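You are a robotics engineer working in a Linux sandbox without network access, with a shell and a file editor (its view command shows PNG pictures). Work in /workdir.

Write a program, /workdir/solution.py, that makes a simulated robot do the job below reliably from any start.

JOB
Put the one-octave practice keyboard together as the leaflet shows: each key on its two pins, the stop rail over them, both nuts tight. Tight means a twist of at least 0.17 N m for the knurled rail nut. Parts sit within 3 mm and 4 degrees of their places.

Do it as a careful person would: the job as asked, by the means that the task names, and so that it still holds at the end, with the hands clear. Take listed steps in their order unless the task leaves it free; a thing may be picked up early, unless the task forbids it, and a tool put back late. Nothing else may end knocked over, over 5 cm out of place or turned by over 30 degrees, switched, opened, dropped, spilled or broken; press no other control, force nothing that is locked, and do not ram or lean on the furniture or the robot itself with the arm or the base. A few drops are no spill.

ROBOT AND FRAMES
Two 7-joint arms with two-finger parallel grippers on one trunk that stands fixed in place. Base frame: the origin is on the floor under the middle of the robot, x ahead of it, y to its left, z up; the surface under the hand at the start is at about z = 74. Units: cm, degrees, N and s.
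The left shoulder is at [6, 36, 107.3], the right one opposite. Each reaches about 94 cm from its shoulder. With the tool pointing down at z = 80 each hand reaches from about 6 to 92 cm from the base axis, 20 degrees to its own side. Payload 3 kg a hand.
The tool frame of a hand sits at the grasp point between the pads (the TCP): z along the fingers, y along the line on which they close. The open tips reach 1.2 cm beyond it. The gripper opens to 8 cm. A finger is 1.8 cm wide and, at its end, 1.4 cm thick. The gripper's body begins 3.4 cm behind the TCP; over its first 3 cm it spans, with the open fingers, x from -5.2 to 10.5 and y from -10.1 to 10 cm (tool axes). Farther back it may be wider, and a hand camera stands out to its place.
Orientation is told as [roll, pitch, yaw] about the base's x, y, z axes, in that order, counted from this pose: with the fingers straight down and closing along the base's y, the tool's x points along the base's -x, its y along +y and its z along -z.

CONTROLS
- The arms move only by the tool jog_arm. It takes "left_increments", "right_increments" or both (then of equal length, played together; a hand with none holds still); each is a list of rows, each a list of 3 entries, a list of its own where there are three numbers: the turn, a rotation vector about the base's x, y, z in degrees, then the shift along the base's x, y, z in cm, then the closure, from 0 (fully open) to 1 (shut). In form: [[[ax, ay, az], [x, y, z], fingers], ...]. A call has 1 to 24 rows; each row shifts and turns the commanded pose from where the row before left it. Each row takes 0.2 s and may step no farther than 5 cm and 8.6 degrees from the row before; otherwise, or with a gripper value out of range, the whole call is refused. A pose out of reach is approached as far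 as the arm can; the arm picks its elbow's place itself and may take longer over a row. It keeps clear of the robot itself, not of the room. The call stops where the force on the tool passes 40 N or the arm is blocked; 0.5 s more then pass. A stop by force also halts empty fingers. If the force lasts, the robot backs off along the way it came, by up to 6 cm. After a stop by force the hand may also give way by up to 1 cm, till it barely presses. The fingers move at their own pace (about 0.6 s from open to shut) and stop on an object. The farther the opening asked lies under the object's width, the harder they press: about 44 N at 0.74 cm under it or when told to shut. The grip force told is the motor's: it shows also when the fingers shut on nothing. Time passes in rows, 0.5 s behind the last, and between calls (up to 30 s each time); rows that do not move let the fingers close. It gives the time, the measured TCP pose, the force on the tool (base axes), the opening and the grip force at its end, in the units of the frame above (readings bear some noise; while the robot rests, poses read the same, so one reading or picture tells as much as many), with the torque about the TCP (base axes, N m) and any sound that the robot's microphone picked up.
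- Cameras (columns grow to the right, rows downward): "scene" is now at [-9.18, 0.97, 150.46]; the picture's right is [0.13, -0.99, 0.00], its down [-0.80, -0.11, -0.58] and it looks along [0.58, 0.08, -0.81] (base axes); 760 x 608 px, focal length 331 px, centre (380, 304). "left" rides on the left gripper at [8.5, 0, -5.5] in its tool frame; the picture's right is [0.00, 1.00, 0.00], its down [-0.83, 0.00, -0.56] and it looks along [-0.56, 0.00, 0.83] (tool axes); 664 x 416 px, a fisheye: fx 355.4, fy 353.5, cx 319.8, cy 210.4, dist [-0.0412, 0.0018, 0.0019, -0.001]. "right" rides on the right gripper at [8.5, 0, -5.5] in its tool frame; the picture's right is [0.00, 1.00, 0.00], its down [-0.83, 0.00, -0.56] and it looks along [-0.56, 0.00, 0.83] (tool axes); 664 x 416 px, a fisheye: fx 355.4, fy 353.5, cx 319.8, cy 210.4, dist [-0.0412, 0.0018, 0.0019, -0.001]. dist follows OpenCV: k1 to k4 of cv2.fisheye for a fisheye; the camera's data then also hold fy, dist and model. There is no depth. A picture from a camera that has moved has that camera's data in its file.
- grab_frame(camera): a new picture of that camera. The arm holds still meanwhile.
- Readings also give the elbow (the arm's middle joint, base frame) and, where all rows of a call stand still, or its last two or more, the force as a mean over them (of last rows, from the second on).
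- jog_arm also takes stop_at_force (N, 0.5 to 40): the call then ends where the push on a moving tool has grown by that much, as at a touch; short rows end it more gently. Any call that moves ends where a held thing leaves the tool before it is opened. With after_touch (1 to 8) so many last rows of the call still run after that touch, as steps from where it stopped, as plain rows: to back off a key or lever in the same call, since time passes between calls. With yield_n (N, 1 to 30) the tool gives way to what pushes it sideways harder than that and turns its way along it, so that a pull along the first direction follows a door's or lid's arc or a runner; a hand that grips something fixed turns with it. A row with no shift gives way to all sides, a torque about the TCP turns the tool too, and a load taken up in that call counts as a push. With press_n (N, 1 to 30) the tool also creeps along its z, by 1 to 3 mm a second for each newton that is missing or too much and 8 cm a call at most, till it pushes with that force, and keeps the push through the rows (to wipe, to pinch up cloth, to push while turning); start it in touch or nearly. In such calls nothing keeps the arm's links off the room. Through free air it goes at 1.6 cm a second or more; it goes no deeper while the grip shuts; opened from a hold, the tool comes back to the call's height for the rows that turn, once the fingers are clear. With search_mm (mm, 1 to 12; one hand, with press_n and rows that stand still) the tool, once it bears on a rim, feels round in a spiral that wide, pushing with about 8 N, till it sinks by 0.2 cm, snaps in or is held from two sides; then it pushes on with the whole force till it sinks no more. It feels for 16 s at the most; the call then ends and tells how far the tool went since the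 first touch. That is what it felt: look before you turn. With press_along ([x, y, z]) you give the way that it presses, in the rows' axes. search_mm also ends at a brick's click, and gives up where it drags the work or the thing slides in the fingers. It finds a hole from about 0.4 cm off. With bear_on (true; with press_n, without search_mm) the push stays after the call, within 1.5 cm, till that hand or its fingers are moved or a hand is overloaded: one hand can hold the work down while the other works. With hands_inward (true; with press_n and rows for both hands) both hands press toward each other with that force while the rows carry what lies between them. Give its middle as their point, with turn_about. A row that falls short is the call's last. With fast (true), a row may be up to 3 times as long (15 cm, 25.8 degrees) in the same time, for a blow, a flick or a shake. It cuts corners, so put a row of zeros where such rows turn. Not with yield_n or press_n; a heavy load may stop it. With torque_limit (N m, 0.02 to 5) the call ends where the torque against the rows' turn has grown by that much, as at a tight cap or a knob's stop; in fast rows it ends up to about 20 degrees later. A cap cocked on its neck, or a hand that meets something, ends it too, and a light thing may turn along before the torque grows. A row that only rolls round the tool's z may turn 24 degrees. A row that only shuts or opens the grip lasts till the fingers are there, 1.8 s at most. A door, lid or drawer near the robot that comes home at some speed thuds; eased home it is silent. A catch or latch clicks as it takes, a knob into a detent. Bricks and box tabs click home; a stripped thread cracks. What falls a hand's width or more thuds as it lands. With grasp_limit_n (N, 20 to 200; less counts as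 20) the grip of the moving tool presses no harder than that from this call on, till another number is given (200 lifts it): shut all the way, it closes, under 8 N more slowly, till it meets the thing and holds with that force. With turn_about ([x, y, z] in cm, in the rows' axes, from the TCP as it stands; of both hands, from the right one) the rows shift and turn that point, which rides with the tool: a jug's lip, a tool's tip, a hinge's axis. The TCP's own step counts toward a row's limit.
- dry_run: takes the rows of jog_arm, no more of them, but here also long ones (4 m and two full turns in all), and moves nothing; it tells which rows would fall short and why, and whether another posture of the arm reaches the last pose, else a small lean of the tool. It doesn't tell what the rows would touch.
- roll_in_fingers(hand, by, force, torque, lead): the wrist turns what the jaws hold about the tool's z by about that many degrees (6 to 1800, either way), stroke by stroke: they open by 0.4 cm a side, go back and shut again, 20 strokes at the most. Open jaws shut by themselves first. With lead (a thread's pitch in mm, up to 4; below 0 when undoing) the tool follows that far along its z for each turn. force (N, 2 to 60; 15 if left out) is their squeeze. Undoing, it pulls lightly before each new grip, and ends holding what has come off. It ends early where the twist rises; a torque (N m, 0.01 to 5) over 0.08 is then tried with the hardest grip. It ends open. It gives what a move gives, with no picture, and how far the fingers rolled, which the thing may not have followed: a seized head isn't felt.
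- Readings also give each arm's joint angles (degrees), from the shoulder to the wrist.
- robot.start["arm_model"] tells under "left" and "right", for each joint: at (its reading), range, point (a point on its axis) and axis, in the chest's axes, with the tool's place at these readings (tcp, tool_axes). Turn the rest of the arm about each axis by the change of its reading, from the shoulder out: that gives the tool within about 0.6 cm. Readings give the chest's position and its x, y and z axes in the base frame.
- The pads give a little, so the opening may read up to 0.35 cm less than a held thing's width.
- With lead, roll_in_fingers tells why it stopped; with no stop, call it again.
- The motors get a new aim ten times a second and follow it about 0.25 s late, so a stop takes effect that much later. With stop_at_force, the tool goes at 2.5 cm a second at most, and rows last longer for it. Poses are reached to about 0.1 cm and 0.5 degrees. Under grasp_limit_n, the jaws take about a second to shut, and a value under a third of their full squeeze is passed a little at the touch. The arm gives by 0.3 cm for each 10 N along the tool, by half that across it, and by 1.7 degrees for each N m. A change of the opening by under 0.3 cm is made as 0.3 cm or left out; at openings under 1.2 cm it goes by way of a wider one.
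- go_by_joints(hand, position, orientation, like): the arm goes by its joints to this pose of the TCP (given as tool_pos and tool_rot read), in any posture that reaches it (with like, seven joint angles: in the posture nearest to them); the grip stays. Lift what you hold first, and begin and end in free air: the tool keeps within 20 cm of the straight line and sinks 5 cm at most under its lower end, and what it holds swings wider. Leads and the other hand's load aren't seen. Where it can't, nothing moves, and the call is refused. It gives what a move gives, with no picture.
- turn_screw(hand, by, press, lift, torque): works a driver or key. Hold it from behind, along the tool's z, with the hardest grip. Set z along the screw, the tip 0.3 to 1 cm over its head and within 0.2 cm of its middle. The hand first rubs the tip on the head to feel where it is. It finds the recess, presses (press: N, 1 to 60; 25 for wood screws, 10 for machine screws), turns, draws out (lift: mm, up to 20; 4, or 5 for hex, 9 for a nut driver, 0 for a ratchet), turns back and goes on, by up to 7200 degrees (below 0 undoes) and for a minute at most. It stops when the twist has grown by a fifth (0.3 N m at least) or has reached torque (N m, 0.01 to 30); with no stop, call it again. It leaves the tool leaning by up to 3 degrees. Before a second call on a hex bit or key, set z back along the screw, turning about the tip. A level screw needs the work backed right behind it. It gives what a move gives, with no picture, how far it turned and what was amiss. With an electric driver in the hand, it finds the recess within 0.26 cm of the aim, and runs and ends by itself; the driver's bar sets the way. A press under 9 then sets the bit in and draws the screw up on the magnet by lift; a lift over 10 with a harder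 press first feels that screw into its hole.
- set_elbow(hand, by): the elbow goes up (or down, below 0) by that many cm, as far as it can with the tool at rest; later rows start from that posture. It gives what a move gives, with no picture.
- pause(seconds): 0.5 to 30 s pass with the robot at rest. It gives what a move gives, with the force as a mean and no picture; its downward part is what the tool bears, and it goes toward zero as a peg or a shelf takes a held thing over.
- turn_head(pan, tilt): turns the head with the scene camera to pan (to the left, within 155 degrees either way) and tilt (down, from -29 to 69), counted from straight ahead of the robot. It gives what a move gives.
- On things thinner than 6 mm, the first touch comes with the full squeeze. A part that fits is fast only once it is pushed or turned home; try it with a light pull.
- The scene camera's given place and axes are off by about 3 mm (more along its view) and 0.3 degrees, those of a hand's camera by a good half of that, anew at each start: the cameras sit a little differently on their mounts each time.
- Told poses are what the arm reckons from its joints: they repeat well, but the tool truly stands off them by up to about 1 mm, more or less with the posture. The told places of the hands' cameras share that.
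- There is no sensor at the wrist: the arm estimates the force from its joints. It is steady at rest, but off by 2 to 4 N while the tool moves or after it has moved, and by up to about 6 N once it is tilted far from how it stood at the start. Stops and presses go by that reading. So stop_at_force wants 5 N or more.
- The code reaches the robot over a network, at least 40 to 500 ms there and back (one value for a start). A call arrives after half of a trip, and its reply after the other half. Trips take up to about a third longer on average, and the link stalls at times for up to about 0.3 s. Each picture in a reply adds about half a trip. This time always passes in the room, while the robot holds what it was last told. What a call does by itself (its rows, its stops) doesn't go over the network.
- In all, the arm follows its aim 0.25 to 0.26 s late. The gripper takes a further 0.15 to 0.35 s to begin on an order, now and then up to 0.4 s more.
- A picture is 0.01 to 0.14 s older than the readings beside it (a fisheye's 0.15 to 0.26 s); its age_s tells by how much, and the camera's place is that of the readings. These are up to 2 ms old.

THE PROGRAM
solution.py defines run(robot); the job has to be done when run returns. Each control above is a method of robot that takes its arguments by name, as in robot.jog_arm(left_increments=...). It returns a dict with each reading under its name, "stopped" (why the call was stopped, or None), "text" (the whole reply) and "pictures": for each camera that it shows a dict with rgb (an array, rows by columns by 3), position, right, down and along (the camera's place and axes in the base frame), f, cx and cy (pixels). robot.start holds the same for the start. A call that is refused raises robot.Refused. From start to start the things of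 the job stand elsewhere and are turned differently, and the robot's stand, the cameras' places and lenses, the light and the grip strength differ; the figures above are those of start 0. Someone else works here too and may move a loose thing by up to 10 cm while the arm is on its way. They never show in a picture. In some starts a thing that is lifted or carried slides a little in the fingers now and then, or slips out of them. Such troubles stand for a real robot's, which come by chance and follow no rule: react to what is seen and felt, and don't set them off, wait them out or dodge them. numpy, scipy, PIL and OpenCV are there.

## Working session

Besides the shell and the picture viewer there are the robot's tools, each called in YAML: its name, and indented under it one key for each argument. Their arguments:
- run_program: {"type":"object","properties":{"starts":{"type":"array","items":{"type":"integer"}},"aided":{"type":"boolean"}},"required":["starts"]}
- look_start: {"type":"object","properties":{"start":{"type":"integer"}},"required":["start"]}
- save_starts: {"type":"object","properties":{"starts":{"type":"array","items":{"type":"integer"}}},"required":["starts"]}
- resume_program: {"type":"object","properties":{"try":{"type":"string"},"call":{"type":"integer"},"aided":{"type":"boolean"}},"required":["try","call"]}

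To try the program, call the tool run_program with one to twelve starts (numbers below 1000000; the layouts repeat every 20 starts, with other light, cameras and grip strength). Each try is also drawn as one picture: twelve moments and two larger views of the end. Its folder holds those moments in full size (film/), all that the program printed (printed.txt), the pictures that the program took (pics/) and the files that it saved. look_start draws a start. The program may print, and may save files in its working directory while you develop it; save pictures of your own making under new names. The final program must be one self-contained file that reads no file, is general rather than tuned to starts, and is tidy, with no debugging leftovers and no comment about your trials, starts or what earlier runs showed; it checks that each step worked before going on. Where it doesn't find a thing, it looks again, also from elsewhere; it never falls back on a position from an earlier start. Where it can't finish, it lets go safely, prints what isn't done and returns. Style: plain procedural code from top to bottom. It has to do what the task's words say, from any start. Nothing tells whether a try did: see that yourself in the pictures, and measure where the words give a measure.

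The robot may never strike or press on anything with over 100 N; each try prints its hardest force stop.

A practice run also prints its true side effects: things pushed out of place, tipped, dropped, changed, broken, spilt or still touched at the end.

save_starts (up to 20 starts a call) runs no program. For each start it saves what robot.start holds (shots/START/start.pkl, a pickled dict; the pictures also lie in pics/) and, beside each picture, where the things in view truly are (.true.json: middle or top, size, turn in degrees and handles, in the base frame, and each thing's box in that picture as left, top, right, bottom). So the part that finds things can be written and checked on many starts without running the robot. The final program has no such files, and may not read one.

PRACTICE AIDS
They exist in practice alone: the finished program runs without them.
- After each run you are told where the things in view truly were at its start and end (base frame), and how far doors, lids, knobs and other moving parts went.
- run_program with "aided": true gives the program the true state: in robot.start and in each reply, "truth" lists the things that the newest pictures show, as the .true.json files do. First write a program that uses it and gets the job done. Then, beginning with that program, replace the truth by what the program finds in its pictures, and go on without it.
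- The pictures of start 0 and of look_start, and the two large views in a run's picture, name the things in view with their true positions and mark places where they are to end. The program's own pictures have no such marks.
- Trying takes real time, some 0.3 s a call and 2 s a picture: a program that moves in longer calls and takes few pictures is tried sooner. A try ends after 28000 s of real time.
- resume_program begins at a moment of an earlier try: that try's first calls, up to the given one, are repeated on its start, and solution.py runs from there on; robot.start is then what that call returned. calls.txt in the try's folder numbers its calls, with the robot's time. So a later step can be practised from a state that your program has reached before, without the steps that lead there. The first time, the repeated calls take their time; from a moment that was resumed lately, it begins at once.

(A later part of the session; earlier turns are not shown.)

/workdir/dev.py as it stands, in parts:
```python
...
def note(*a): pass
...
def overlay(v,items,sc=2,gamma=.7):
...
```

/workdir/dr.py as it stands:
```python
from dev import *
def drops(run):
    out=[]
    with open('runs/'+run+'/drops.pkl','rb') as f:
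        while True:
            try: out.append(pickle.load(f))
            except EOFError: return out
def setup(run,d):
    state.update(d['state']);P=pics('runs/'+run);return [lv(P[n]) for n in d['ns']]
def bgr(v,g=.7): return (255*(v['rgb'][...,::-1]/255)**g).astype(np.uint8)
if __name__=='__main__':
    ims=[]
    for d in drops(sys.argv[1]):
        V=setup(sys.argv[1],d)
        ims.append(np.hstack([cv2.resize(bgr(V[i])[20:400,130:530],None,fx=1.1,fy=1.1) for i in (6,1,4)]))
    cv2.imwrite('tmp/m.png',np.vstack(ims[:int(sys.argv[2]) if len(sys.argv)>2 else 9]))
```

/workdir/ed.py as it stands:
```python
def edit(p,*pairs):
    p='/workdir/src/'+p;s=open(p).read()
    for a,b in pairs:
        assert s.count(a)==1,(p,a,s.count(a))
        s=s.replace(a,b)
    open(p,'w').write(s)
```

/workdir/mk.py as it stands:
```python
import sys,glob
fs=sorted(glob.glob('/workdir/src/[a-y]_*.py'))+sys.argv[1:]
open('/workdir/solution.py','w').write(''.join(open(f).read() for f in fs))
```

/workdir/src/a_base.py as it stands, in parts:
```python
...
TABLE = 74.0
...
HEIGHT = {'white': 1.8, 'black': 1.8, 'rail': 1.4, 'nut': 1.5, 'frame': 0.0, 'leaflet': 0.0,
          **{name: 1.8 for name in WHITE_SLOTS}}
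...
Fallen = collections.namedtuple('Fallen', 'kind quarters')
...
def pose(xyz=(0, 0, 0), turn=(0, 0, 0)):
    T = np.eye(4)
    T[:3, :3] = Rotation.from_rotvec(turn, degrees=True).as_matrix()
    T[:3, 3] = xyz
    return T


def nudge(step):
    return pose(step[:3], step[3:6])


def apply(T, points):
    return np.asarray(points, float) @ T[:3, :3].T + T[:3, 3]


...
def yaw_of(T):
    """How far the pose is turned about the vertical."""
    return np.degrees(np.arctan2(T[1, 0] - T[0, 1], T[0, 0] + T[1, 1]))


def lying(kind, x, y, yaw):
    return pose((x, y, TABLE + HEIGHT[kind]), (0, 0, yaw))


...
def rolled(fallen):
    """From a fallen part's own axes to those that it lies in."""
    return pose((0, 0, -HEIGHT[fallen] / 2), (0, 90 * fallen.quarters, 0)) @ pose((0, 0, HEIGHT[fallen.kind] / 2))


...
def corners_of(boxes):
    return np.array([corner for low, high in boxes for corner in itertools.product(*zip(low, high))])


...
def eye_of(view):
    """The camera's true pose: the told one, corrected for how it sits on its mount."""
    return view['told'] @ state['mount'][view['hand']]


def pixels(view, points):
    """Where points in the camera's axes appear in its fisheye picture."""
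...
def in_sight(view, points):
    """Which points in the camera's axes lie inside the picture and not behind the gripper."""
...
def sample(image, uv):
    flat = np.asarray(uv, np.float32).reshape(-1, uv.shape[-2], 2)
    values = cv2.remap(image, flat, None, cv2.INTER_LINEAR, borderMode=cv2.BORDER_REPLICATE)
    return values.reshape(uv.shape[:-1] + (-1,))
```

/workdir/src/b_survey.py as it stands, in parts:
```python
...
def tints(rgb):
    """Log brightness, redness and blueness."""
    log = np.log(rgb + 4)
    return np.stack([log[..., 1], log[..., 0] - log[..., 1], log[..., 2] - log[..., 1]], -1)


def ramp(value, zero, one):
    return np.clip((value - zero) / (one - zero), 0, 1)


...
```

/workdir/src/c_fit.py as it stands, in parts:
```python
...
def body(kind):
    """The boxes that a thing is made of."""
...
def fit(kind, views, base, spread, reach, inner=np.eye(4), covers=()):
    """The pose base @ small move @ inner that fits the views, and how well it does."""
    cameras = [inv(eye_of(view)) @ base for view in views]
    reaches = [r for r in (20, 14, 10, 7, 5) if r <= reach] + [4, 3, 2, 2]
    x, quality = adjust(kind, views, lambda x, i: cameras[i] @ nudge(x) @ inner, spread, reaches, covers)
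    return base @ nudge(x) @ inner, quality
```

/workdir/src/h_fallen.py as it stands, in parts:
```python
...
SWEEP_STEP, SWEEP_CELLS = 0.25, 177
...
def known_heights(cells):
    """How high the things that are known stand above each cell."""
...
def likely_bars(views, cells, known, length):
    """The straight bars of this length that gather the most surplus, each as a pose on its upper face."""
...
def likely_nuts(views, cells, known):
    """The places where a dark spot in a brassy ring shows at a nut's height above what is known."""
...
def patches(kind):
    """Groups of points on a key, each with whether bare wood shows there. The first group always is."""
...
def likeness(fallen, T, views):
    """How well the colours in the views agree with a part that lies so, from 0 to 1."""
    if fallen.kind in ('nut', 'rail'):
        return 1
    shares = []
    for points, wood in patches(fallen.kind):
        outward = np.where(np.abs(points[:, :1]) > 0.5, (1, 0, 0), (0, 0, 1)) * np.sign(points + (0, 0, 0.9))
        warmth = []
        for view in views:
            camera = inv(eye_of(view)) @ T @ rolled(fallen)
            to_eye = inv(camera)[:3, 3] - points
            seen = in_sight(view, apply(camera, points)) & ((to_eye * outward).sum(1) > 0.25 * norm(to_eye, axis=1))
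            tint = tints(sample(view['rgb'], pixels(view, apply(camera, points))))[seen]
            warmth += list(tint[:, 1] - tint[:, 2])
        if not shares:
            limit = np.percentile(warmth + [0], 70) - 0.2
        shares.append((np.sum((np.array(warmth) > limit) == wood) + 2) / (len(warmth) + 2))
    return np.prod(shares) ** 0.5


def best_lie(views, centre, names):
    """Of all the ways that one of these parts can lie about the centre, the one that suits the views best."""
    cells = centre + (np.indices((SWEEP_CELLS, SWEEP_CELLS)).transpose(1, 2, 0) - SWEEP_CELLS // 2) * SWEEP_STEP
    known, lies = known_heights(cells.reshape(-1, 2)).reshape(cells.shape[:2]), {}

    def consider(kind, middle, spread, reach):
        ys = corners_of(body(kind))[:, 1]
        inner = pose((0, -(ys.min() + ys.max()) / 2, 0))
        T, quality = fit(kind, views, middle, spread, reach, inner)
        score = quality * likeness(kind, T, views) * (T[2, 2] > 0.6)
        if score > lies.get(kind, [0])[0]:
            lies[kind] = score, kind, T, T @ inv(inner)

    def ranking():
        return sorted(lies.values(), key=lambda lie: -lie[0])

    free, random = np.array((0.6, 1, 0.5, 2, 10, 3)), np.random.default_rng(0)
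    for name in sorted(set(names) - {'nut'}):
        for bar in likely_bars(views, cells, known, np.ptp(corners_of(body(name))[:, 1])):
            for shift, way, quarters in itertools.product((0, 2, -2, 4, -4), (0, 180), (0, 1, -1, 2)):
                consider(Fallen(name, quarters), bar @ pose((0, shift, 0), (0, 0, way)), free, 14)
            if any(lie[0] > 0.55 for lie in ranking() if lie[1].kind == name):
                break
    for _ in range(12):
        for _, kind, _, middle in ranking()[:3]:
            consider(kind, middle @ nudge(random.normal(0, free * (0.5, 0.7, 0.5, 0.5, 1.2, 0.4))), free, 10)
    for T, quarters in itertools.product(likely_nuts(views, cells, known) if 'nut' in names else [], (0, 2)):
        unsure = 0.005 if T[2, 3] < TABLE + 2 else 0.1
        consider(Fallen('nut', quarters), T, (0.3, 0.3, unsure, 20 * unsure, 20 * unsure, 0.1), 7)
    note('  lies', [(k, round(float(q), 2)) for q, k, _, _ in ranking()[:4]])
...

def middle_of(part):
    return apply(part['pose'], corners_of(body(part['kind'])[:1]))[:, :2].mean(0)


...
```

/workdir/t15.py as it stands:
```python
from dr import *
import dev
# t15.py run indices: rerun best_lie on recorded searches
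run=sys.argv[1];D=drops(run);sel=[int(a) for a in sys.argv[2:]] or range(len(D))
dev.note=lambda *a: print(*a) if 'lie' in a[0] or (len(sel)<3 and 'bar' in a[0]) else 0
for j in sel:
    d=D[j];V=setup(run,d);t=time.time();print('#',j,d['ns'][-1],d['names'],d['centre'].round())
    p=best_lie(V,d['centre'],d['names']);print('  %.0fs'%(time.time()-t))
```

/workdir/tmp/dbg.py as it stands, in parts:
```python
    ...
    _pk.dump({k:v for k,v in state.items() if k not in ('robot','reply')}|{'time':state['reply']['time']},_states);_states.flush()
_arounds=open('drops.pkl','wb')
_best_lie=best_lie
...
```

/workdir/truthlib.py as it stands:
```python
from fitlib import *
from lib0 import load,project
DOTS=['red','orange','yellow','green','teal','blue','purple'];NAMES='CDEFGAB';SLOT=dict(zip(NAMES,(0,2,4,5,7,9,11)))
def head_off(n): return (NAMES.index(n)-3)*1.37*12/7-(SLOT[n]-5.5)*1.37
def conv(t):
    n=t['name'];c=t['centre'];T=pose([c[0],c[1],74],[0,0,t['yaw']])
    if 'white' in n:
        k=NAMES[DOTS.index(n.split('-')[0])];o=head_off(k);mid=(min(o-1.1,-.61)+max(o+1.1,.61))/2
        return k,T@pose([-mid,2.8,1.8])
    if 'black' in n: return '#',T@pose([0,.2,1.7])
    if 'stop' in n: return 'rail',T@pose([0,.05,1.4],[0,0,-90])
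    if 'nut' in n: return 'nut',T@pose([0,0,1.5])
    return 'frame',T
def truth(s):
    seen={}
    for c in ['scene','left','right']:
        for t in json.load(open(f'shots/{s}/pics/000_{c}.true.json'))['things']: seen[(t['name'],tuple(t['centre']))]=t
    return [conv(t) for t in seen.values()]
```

```bash
cd /workdir && cat > t16.py <<'E'
from dr import *
import dev
# t16.py run idx: overlay best lie (any score)
run=sys.argv[1];D=drops(run);ims=[]
dev.note=lambda *a: print(*a) if 'lie' in a[0] or 'bar' in a[0] else 0
last={}
_l=likeness
def likeness2(f,T,V):
    s=_l(f,T,V);last.setdefault('all',[]).append((last['q']*s,last['q'],s,f,T));return s
dev.likeness=likeness2
import builtins
_f=fit
def fit2(*a,**k):
    T,q=_f(*a,**k);last['q']=q;return T,q
g=best_lie.__globals__;g['fit']=fit2;g['likeness']=likeness2;g['note']=dev.note
for j in map(int,sys.argv[2:]):
    d=D[j];V=setup(run,d);last.clear();t=time.time()
    p=best_lie(V,d['centre'],[n for n in d['names'] if n==os.environ.get('K','black')])
    A=sorted(last['all'],key=lambda a:-a[0])
    seen=set()
    for a in A:
        if a[3] not in seen: seen.add(a[3]);print('  ',a[3],'%.2f q%.2f like%.2f'%a[:3],a[4][:3,3],round(yaw_of(a[4])),a[4][2,:3])
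    a=A[0];row=[]
    for i in (6,1,4):
        im=overlay(V[i],[(a[3],a[4],[])],1.6);c=(pixels(V[i],apply(inv(eye_of(V[i]))@a[4],(0,0,0)))*1.6).astype(int)
        x=np.clip(c[0]-250,0,im.shape[1]-500);y=np.clip(c[1]-250,0,im.shape[0]-500);row.append(im[y:y+500,x:x+500])
    ims.append(np.hstack(row));print('%.0fs'%(time.time()-t))
cv2.imwrite('tmp/m.png',np.vstack(ims))
E
python t16.py 025_start29 6 10 20
```

```text
  bar 0.36 [ 49.57 -21.68  74.9 ] [-1.   -0.05  0.  ]
  bar 0.35 [49.48 -6.17 81.01] [ 0.91  0.42 -0.04]
  bar 0.34 [ 46.57 -26.31  75.99] [0.97 0.12 0.19]
  lies [(Fallen(kind='black', quarters=1), 0.67), (Fallen(kind='black', quarters=2), 0.14), (Fallen(kind='black', quarters=0), 0.13), (Fallen(kind='black', quarters=-1), 0.07)]
  lie Fallen(kind='black', quarters=1) [50.01 -5.1  80.78] -66 [ 0.52 -0.02  0.85]
   Fallen(kind='black', quarters=1) 0.67 q0.67 like1.00 [50.01 -5.1  80.78] -66 [ 0.52 -0.02  0.85]
   Fallen(kind='black', quarters=2) 0.14 q0.43 like0.33 [46.   -6.55 81.7 ] 116 [-0.17 -0.16  0.97]
   Fallen(kind='black', quarters=0) 0.13 q0.35 like0.36 [50.68 -6.01 81.17] -62 [-0.23 -0.11  0.97]
   Fallen(kind='black', quarters=-1) 0.07 q0.34 like0.22 [47.74 -6.88 80.92] 115 [0.21 0.07 0.97]
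22s
  bar 0.34 [49.78 -5.46 80.93] [-0.85 -0.53  0.07]
  bar 0.27 [34.29 -8.3  74.9 ] [-0.07  1.    0.  ]
  bar 0.23 [ 45.97 -21.74  74.9 ] [1. 0. 0.]
  lies [(Fallen(kind='black', quarters=-1), 0.16), (Fallen(kind='black', quarters=0), 0.14), (Fallen(kind='black', quarters=1), 0.12), (Fallen(kind='black', quarters=2), 0.09)]
   Fallen(kind='black', quarters=-1) 0.16 q0.26 like0.59 [52.39 -3.5  81.66] 125 [-0.17 -0.02  0.99]
   Fallen(kind='black', quarters=0) 0.14 q0.28 like0.48 [50.1  -5.44 81.13] -58 [0.26 0.03 0.97]
   Fallen(kind='black', quarters=1) 0.12 q0.27 like0.45 [53.33 -3.53 80.76] -58 [-0.01 -0.    1.  ]
   Fallen(kind='black', quarters=2) 0.09 q0.40 like0.22 [49.76 -5.48 81.01] 122 [-0.12  0.04  0.99]
22s
  bar 0.58 [51.7   9.11 75.8 ] [1.   0.05 0.  ]
  bar 0.29 [49.69  7.22 75.11] [ 1.    0.05 -0.02]
  bar 0.29 [46.44 23.86 83.3 ] [0.99 0.16 0.  ]
  lies [(Fallen(kind='black', quarters=0), 0.48), (Fallen(kind='black', quarters=-1), 0.43), (Fallen(kind='black', quarters=1), 0.4), (Fallen(kind='black', quarters=2), 0.25)]
  lie Fallen(kind='black', quarters=0) [50.98  9.06 75.73] -86 [0.   0.01 1.  ]
   Fallen(kind='black', quarters=0) 0.48 q0.78 like0.62 [50.98  9.06 75.73] -86 [0.   0.01 1.  ]
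   Fallen(kind='black', quarters=-1) 0.43 q0.53 like0.81 [50.56  9.26 75.74] 94 [-0.19  0.    0.98]
   Fallen(kind='black', quarters=1) 0.40 q0.50 like0.79 [50.67  8.87 75.86] 93 [0.05 0.02 1.  ]
   Fallen(kind='black', quarters=2) 0.25 q0.87 like0.29 [50.59  9.04 75.77] 94 [ 0.01 -0.01  1.  ]
22s
```

View /workdir/tmp/m.png

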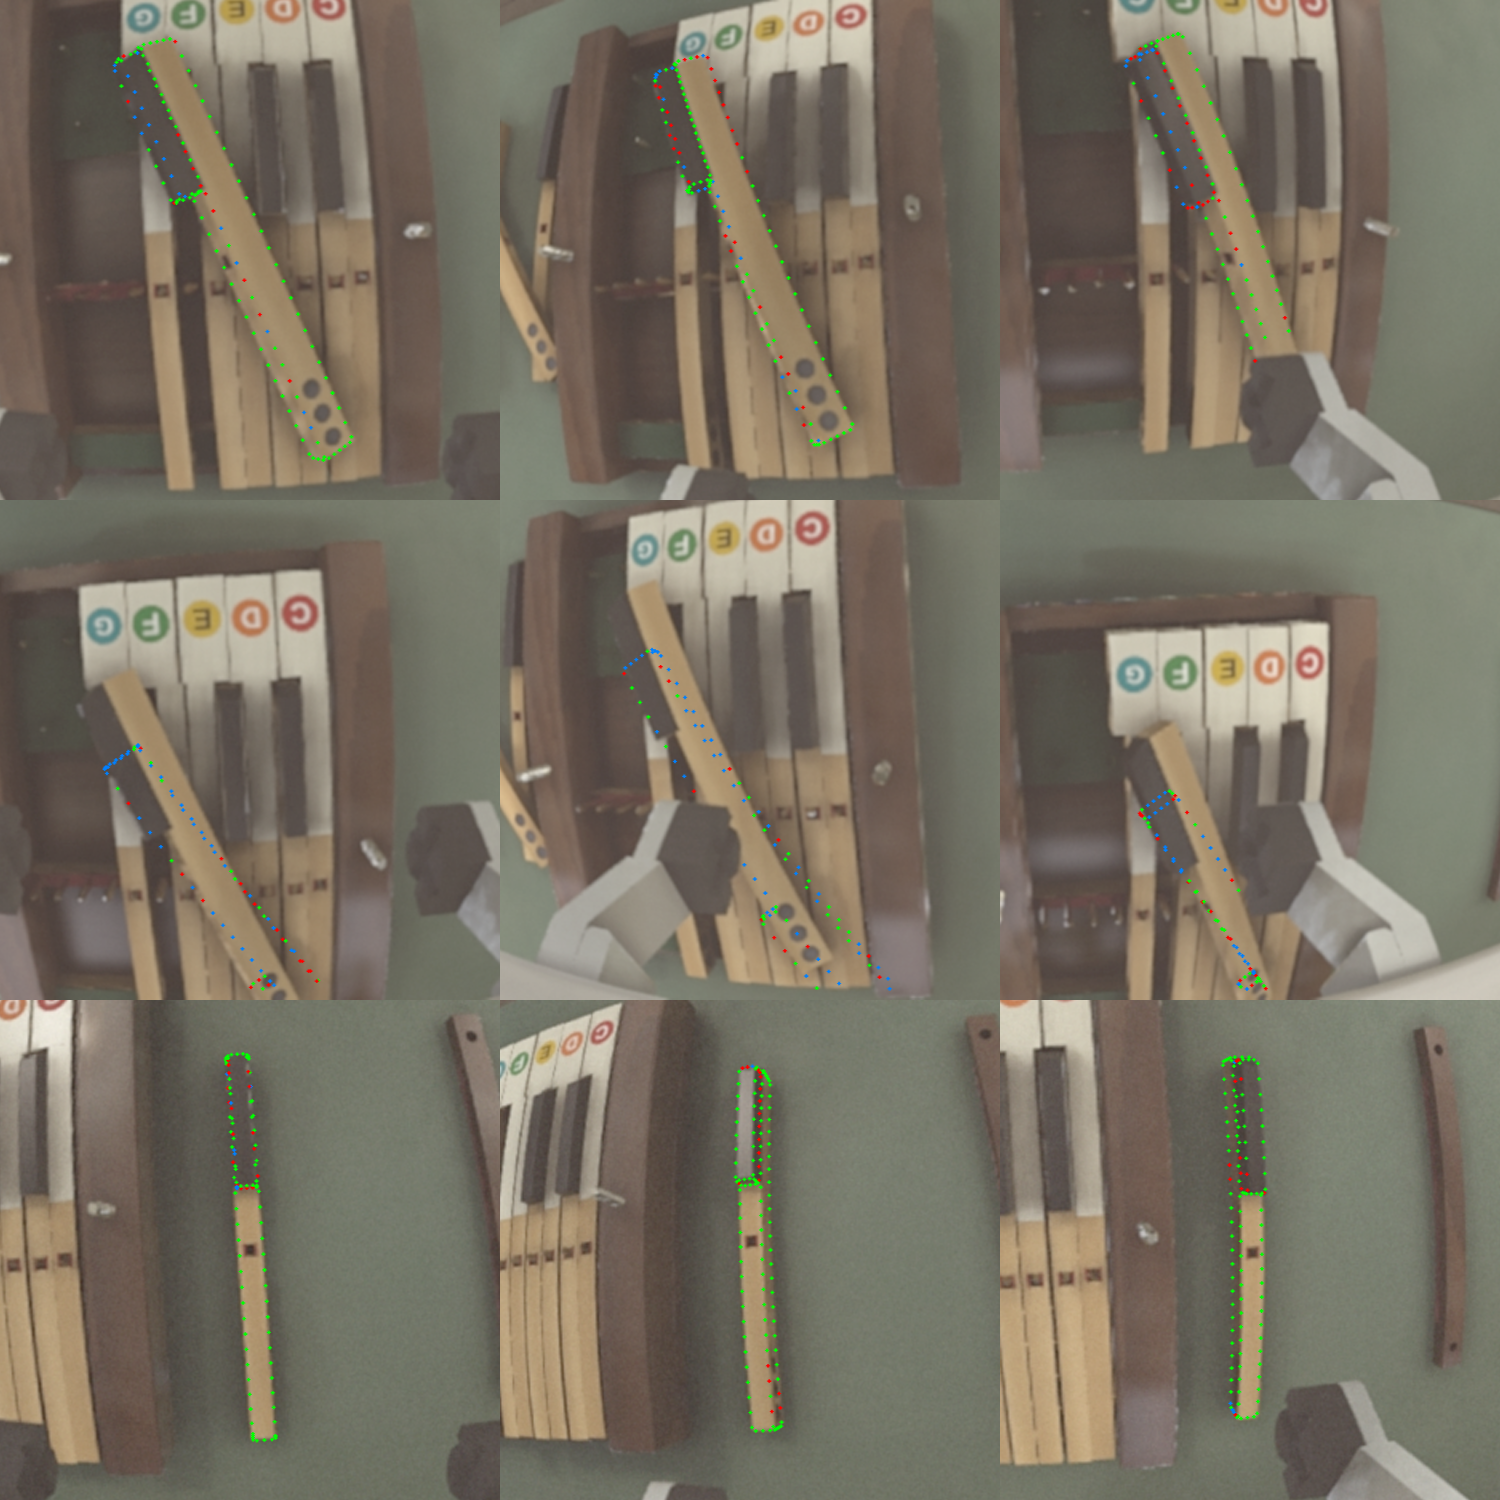

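```bash
cd /workdir && cat > t17.py <<'E'
from dr import *
def groups(fallen,T,views):
    for points, wood in patches(fallen.kind):
        outward = np.where(np.abs(points[:, :1]) > 0.5, (1, 0, 0), (0, 0, 1)) * np.sign(points + (0, 0, 0.9))
        W=[]
        for view in views:
            camera = inv(eye_of(view)) @ T @ rolled(fallen)
            to_eye = inv(camera)[:3, 3] - points
            cos=(to_eye * outward).sum(1)/norm(to_eye, axis=1)
            seen = in_sight(view, apply(camera, points)) & (cos > 0.25)
            tint = tints(sample(view['rgb'], pixels(view, apply(camera, points))))[seen]
            W+=list(np.c_[tint[:,0],tint[:, 1] - tint[:, 2],cos[seen]])
        W=np.array(W).reshape(-1,3)
        for lo,hi in ((.25,.45),(.45,1.1)):
            w=W[(W[:,2]>lo)&(W[:,2]<=hi)]
            if len(w): print('   ',wood,lo,len(w),'light',np.percentile(w[:,0],(10,50,90)),'warm',np.percentile(w[:,1],(10,50,90)))
D=drops('025_start29')
for j,k,T in ((20,Fallen('black',0),pose((50.98,9.06,75.73),(0,0,-86))),(20,Fallen('black',-1),pose((50.56,9.26,75.74),(0,0,94))),(6,Fallen('black',1),pose((50.01,-5.1,80.78),(0,0,-66))@pose(turn=(0,-31,0)))):
    V=setup('025_start29',D[j]);print(j,k);groups(k,T,V)
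    v=V[6];print('table',(lambda t:(t[0],t[1]-t[2]))(tints(v['rgb'][60,560])))
E
python t17.py
```

```text
20 Fallen(kind='black', quarters=0)
    True 0.25 20 light [3.95 4.12 4.32] warm [0.4  0.52 0.59]
    True 0.45 35 light [4.78 4.82 4.88] warm [0.61 0.63 0.64]
    False 0.25 16 light [3.69 3.74 3.8 ] warm [0.22 0.23 0.26]
    False 0.45 28 light [3.9  4.02 4.67] warm [0.18 0.21 0.23]
    True 0.25 15 light [4.02 4.14 4.31] warm [0.41 0.48 0.53]
    False 0.25 11 light [3.72 3.75 3.84] warm [0.34 0.41 0.51]
table (np.float32(4.6151204), np.float32(0.1438942))
20 Fallen(kind='black', quarters=-1)
    True 0.25 16 light [3.9  4.01 4.08] warm [0.26 0.42 0.46]
    True 0.45 35 light [3.88 4.12 4.89] warm [0.21 0.43 0.65]
    False 0.25 4 light [4.12 4.14 4.17] warm [0.15 0.17 0.19]
    False 0.45 28 light [4.03 4.08 4.18] warm [0.18 0.19 0.24]
    True 0.45 28 light [4.76 4.83 4.88] warm [0.61 0.62 0.64]
    True 0.25 8 light [3.97 3.99 4.02] warm [0.24 0.27 0.3 ]
    False 0.45 20 light [3.82 4.03 4.08] warm [0.19 0.21 0.23]
table (np.float32(4.6151204), np.float32(0.1438942))
6 Fallen(kind='black', quarters=1)
    True 0.25 5 light [4.53 4.61 4.68] warm [0.48 0.52 0.53]
    True 0.45 53 light [4.56 4.66 4.81] warm [0.52 0.55 0.6 ]
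    False 0.25 8 light [3.85 4.02 4.26] warm [0.14 0.22 0.24]
    False 0.45 40 light [3.81 3.96 4.07] warm [0.21 0.23 0.25]
    True 0.45 28 light [4.63 4.66 4.81] warm [0.6  0.61 0.62]
    False 0.45 18 light [4.16 4.2  4.3 ] warm [0.13 0.15 0.33]
table (np.float32(4.7184987), np.float32(0.12136078))
```

```bash
cd /workdir && python - <<'E'
from ed import edit
edit('h_fallen.py',("""        warmth = []
        for view in views:
            camera = inv(eye_of(view)) @ T @ rolled(fallen)
            to_eye = inv(camera)[:3, 3] - points
            seen = in_sight(view, apply(camera, points)) & ((to_eye * outward).sum(1) > 0.25 * norm(to_eye, axis=1))
            tint = tints(sample(view['rgb'], pixels(view, apply(camera, points))))[seen]
            warmth += list(tint[:, 1] - tint[:, 2])
        if not shares:
            limit = np.percentile(warmth + [0], 70) - 0.2
        shares.append((np.sum((np.array(warmth) > limit) == wood) + 2) / (len(warmth) + 2))
    return np.prod(shares) ** 0.5
""","""        warmth, weight = [], []
        for view in views:
            camera = inv(eye_of(view)) @ T @ rolled(fallen)
            to_eye = inv(camera)[:3, 3] - points
            facing = ramp((to_eye * outward).sum(1) / norm(to_eye, axis=1), 0.25, 0.7)
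            tint = tints(sample(view['rgb'], pixels(view, apply(camera, points))))
            warmth = np.r_[warmth, tint[:, 1] - tint[:, 2]]
            weight = np.r_[weight, facing * in_sight(view, apply(camera, points))]
        if not shares:
            limit = np.percentile(np.r_[warmth[weight > 0], 0], 75) - 0.25
        shares.append((weight @ ((warmth > limit) == wood) + 2) / (weight.sum() + 2))
    return np.prod(shares) ** 0.7
"""),
("""        for bar in likely_bars(views, cells, known, np.ptp(corners_of(body(name))[:, 1])):
            for shift, way, quarters in itertools.product((0, 2, -2, 4, -4), (0, 180), (0, 1, -1, 2)):
                consider(Fallen(name, quarters), bar @ pose((0, shift, 0), (0, 0, way)), free, 14)
""","""        bars = likely_bars(views, cells, known, np.ptp(corners_of(body(name))[:, 1]))
        for turn, bar in itertools.product((0, 6, -6), bars):
            for shift, way, quarters in itertools.product((0, 2, -2, 4, -4), (0, 180), (0, 1, -1, 2)):
                consider(Fallen(name, quarters), bar @ pose(turn=(0, 0, turn)) @ pose((0, shift, 0), (0, 0, way)), free, 14)
"""))
E
nproc; for i in 0 2 6 7 9 10 11 15 16 20 26 3; do (OMP_NUM_THREADS=1 python t15.py 025_start29 $i > tmp/o$i.txt 2>&1 &) ; done; sleep 240; for i in 0 2 3 6 7 9 10 11 15 16 20 26; do grep -v bar tmp/o$i.txt | sed -e "s/Fallen(kind=/F(/g; s/quarters=//g"; done
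```

```text
2
# 15 111 ['B'] [ 49. -27.]
  lies [(F('B', -1), 0.77), (F('B', 1), 0.45), (F('B', 2), 0.25), (F('B', 0), 0.05)]
  lie F('B', -1) [ 49.01 -26.32  77.5 ] -54 [ 0.12 -0.08  0.99]
  81s
# 26 196 ['B'] [ 38. -27.]
  lies [(F('B', -1), 0.72), (F('B', 2), 0.48), (F('B', 1), 0.46), (F('B', 0), 0.07)]
  lie F('B', -1) [ 49.01 -26.33  77.49] -54 [ 0.14 -0.08  0.99]
  85s
```

```bash
cd /workdir; for i in $(seq 50); do pgrep -f t15.py >/dev/null || break; sleep 10; done; pgrep -fc t15.py; for i in 0 2 3 6 7 9 10 11 15 16 20 26; do grep -v bar tmp/o$i.txt | sed -e "s/Fallen(kind=/F(/g; s/quarters=//g"; done; grep -n "turn, bar" src/h_fallen.py
```

```text
0
# 0 25 ['A', 'B', 'black', 'rail', 'nut'] [50. 48.]
  lies [(F('A', 0), 0.72), (F('rail', -1), 0.64), (F('rail', 1), 0.62), (F('B', 0), 0.6)]
  lie F('A', 0) [50.33 47.97 75.75] -101 [-0.01  0.    1.  ]
  384s
# 2 32 ['B', 'black', 'rail', 'nut'] [48. 24.]
  lies [(F('rail', 2), 0.89), (F('rail', 0), 0.89), (F('rail', 1), 0.73), (F('rail', -1), 0.63)]
  lie F('rail', 2) [48.   23.56 75.34] 99 [-0.02  0.    1.  ]
  413s
# 3 32 ['B', 'black', 'nut'] [48. 24.]
  lies [(F('B', -1), 0.66), (F('B', 1), 0.64), (F('B', 2), 0.57), (F('black', 2), 0.46)]
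  lie F('B', -1) [70.82  0.04 78.42] -91 [ 0.73 -0.13  0.68]
  399s
# 6 46 ['B', 'black'] [50. -5.]
  lies [(F('B', 2), 0.29), (F('B', -1), 0.28), (F('B', 0), 0.21), (F('B', 1), 0.19)]
  407s
# 7 53 ['B', 'black'] [ 50. -28.]
  lies [(F('B', -1), 0.75), (F('B', 1), 0.44), (F('black', 2), 0.35), (F('B', 2), 0.23)]
  lie F('B', -1) [ 49.   -26.34  77.48] -54 [ 0.12 -0.08  0.99]
  322s
# 9 60 ['black'] [61. -5.]
  lies [(F('black', 2), 0.32), (F('black', 0), 0.21), (F('black', -1), 0.12), (F('black', 1), 0.11)]
  283s
# 10 67 ['black'] [39. -5.]
  lies [(F('black', 1), 0.73), (F('black', 2), 0.52), (F('black', -1), 0.27), (F('black', 0), 0.21)]
  lie F('black', 1) [50.   -5.1  80.81] -66 [ 0.48 -0.01  0.88]
  243s
# 11 97 ['B', 'black', 'nut'] [51. 15.]
  lies [(F('black', 0), 0.7), (F('black', 2), 0.5), (F('B', 0), 0.48), (F('nut', 2), 0.38)]
  lie F('black', 0) [50.94 14.96 75.67] -86 [-0.01  0.01  1.  ]
  327s
# 15 111 ['B'] [ 49. -27.]
  lies [(F('B', -1), 0.77), (F('B', 1), 0.45), (F('B', 2), 0.25), (F('B', 0), 0.05)]
  lie F('B', -1) [ 49.01 -26.32  77.5 ] -54 [ 0.12 -0.08  0.99]
  81s
# 16 118 ['B'] [ 60. -27.]
  lies [(F('B', 2), 0.34), (F('B', 1), 0.28), (F('B', -1), 0.27), (F('B', 0), 0.17)]
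  311s
# 20 168 ['B', 'black', 'nut'] [51.  9.]
  lies [(F('black', 0), 0.75), (F('black', 2), 0.5), (F('B', 0), 0.48), (F('black', -1), 0.38)]
  lie F('black', 0) [50.97  9.07 75.73] -86 [0.01 0.01 1.  ]
  332s
# 26 196 ['B'] [ 38. -27.]
  lies [(F('B', -1), 0.72), (F('B', 2), 0.48), (F('B', 1), 0.46), (F('B', 0), 0.07)]
  lie F('B', -1) [ 49.01 -26.33  77.49] -54 [ 0.14 -0.08  0.99]
  85s
155:        for turn, bar in itertools.product((0, 6, -6), bars):
```

```bash
cd /workdir && python - <<'E'
s=open('src/h_fallen.py').read()
a=s.index("def best_lie(");b=s.index("def middle_of(")
s=s[:a]+'''def try_lie(kind, views, middle, spread, reach, floor):
    """Fits a part with its middle about there; gives the score, the kind, the pose and the middle's pose."""
    low, high = corners_of(body(kind))[:, 1].min(), corners_of(body(kind))[:, 1].max()
    inner = pose((0, -(low + high) / 2, 0))
    T, quality = fit(kind, views, middle, spread, reach, inner)
    axis = apply(T, np.linspace((0, low, -HEIGHT[kind] / 2), (0, high, -HEIGHT[kind] / 2), 20))
    possible = T[2, 2] > 0.6 and np.mean(axis[:, 2] > floor(axis) - 0.3) > 0.85
    return quality * likeness(kind, T, views) * possible * (1 - 0.02 * abs(kind.quarters)), kind, T, T @ inv(inner)


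def lie_along(bar, name, views, floor):
    """Tries a key or the rail along the bar, every way round, and works the best tries up."""
    free, random = np.array((0.6, 1, 0.5, 2, 10, 3)), np.random.default_rng(0)
    lies = [max((try_lie(Fallen(name, quarters), views, bar @ pose((0, shift, 0), (0, 0, way)), free, 14, floor)
                 for shift in (0, 2, -2, 4, -4)), key=by_score) for way in (0, 180) for quarters in (0, 1, -1, 2)]
    for count in (8, 8, 5, 5, 3, 3, 3, 2, 2, 2):
        lies = [max(lie, try_lie(lie[1], views, lie[3] @ nudge(random.normal(0, (0.3, 0.7, 0.25, 1, 15, 1.5))),
                                 free, 10, floor), key=by_score) for lie in sorted(lies, key=by_score)[-count:]]
    note('   along', [(k, round(float(q), 2)) for q, k, _, _ in lies])
    return max(lies, key=by_score)


def best_lie(views, centre, names):
    """Of all the ways that one of these parts can lie about the centre, the one that suits the views best."""
    cells = centre + (np.indices((SWEEP_CELLS, SWEEP_CELLS)).transpose(1, 2, 0) - SWEEP_CELLS // 2) * SWEEP_STEP
    known, lies = known_heights(cells.reshape(-1, 2)).reshape(cells.shape[:2]), []

    def floor(points):
        return TABLE + map_coordinates(known, (points[:, :2] - cells[0, 0]).T / SWEEP_STEP, order=0, cval=99)

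    for name in sorted(set(names) - {'nut'}):
        bars = likely_bars(views, cells, known, np.ptp(corners_of(body(name))[:, 1]))
        for turn, bar in itertools.product((0, 6, -6), bars):
            lies.append(lie_along(bar @ pose(turn=(0, 0, turn)), name, views, floor))
            if lies[-1][0] > 0.6:
                break
    for T, quarters in itertools.product(likely_nuts(views, cells, known) if 'nut' in names else [], (0, 2)):
        unsure = 0.005 if T[2, 3] < TABLE + 2 else 0.1
        lies.append(try_lie(Fallen('nut', quarters), views, T, (0.3, 0.3, unsure, 20 * unsure, 20 * unsure, 0.1), 7, floor))
    note('  lies', [(k, round(float(q), 2)) for q, k, _, _ in sorted(lies, key=by_score)[::-1][:4]])
    score, kind, T, _ = max(lies, key=by_score, default=(0, None, None, None))
    if score < 0.5:
        return None
    note('  lie', kind, T[:3, 3], round(yaw_of(T)), T[2, :3])
    if kind.quarters == 0 and np.abs(apply(T, corners_of(body(kind)[:1]))[::2, 2] - TABLE).max() < 0.6:
        return {'kind': kind.kind, 'pose': lying(kind.kind, *T[:2, 3], yaw_of(T))}
    return {'kind': kind, 'pose': T}


'''+s[b:]
s=s.replace('''def try_lie(''','''def by_score(lie):
    return lie[0]


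def try_lie(''',1)
open('src/h_fallen.py','w').write(s)
E
sed -i "s/if 'lie' in a\[0\] or (len(sel)<3 and 'bar' in a\[0\])/if 'lie' in a[0] or (len(sel)<2)/" t15.py
(OMP_NUM_THREADS=1 python t15.py 025_start29 6 9 16 > tmp/o1.txt 2>&1 &) ; OMP_NUM_THREADS=1 python t15.py 025_start29 10 20 4 7 > tmp/o2.txt 2>&1; sleep 20; cat tmp/o1.txt tmp/o2.txt | sed -e "s/Fallen(kind=/F(/g; s/quarters=//g"
```

```text
# 6 46 ['B', 'black'] [50. -5.]
  lies [(F('black', 1), 0.66), (F('B', -1), 0.36), (F('B', -1), 0.28), (F('B', 2), 0.27)]
  lie F('black', 1) [50.02 -5.14 80.76] -66 [ 0.43 -0.02  0.9 ]
  107s
# 9 60 ['black'] [61. -5.]
  lies [(F('black', 2), 0.27), (F('black', 2), 0.27), (F('black', 2), 0.23), (F('black', 0), 0.23)]
  81s
# 16 118 ['B'] [ 60. -27.]
  lies [(F('B', 2), 0.35), (F('B', -1), 0.26), (F('B', -1), 0.23), (F('B', -1), 0.0)]
  89s
# 10 67 ['black'] [39. -5.]
  lies [(F('black', 1), 0.71), (F('black', 0), 0.25), (F('black', 0), 0.24), (F('black', 2), 0.19)]
  lie F('black', 1) [49.99 -5.09 80.79] -66 [ 0.48 -0.01  0.88]
  62s
# 20 168 ['B', 'black', 'nut'] [51.  9.]
  lies [(F('black', 0), 0.73), (F('B', 0), 0.49), (F('B', 0), 0.49), (F('nut', 2), 0.31)]
  lie F('black', 0) [50.97  9.07 75.72] -86 [-0.    0.01  1.  ]
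  91s
# 4 39 ['B', 'black', 'nut'] [ 48. -48.]
  lies [(F('nut', 2), 0.81), (F('nut', 0), 0.75), (F('black', 2), 0.37), (F('B', 2), 0.27)]
  lie F('nut', 2) [ 48.12 -48.02  75.5 ] 0 [ 0. -0.  1.]
  164s
# 7 53 ['B', 'black'] [ 50. -28.]
  lies [(F('B', -1), 0.74), (F('black', 2), 0.36), (F('black', 2), 0.3), (F('black', 2), 0.26)]
  lie F('B', -1) [ 49.   -26.34  77.48] -54 [ 0.12 -0.08  0.99]
  93s
```

```bash
cd /workdir && sed -i "s/_arounds=open('drops.pkl','wb')/_arounds=open('arounds.pkl','wb')/" tmp/dbg.py && sed -i "s#with open('runs/'+run+'/drops.pkl','rb') as f:#with open(next(p for p in ('runs/'+run+'/'+os.environ.get('P','arounds')+'.pkl','runs/'+run+'/drops.pkl') if os.path.exists(p)),'rb') as f:#" dr.py && python mk.py tmp/dbg.py && python -c "import ast;ast.parse(open('solution.py').read())" && python -m pyflakes solution.py 2>/dev/null | head; rm -rf tmp/src_026; cp -r src tmp/src_026
```

```text
(no output)
```

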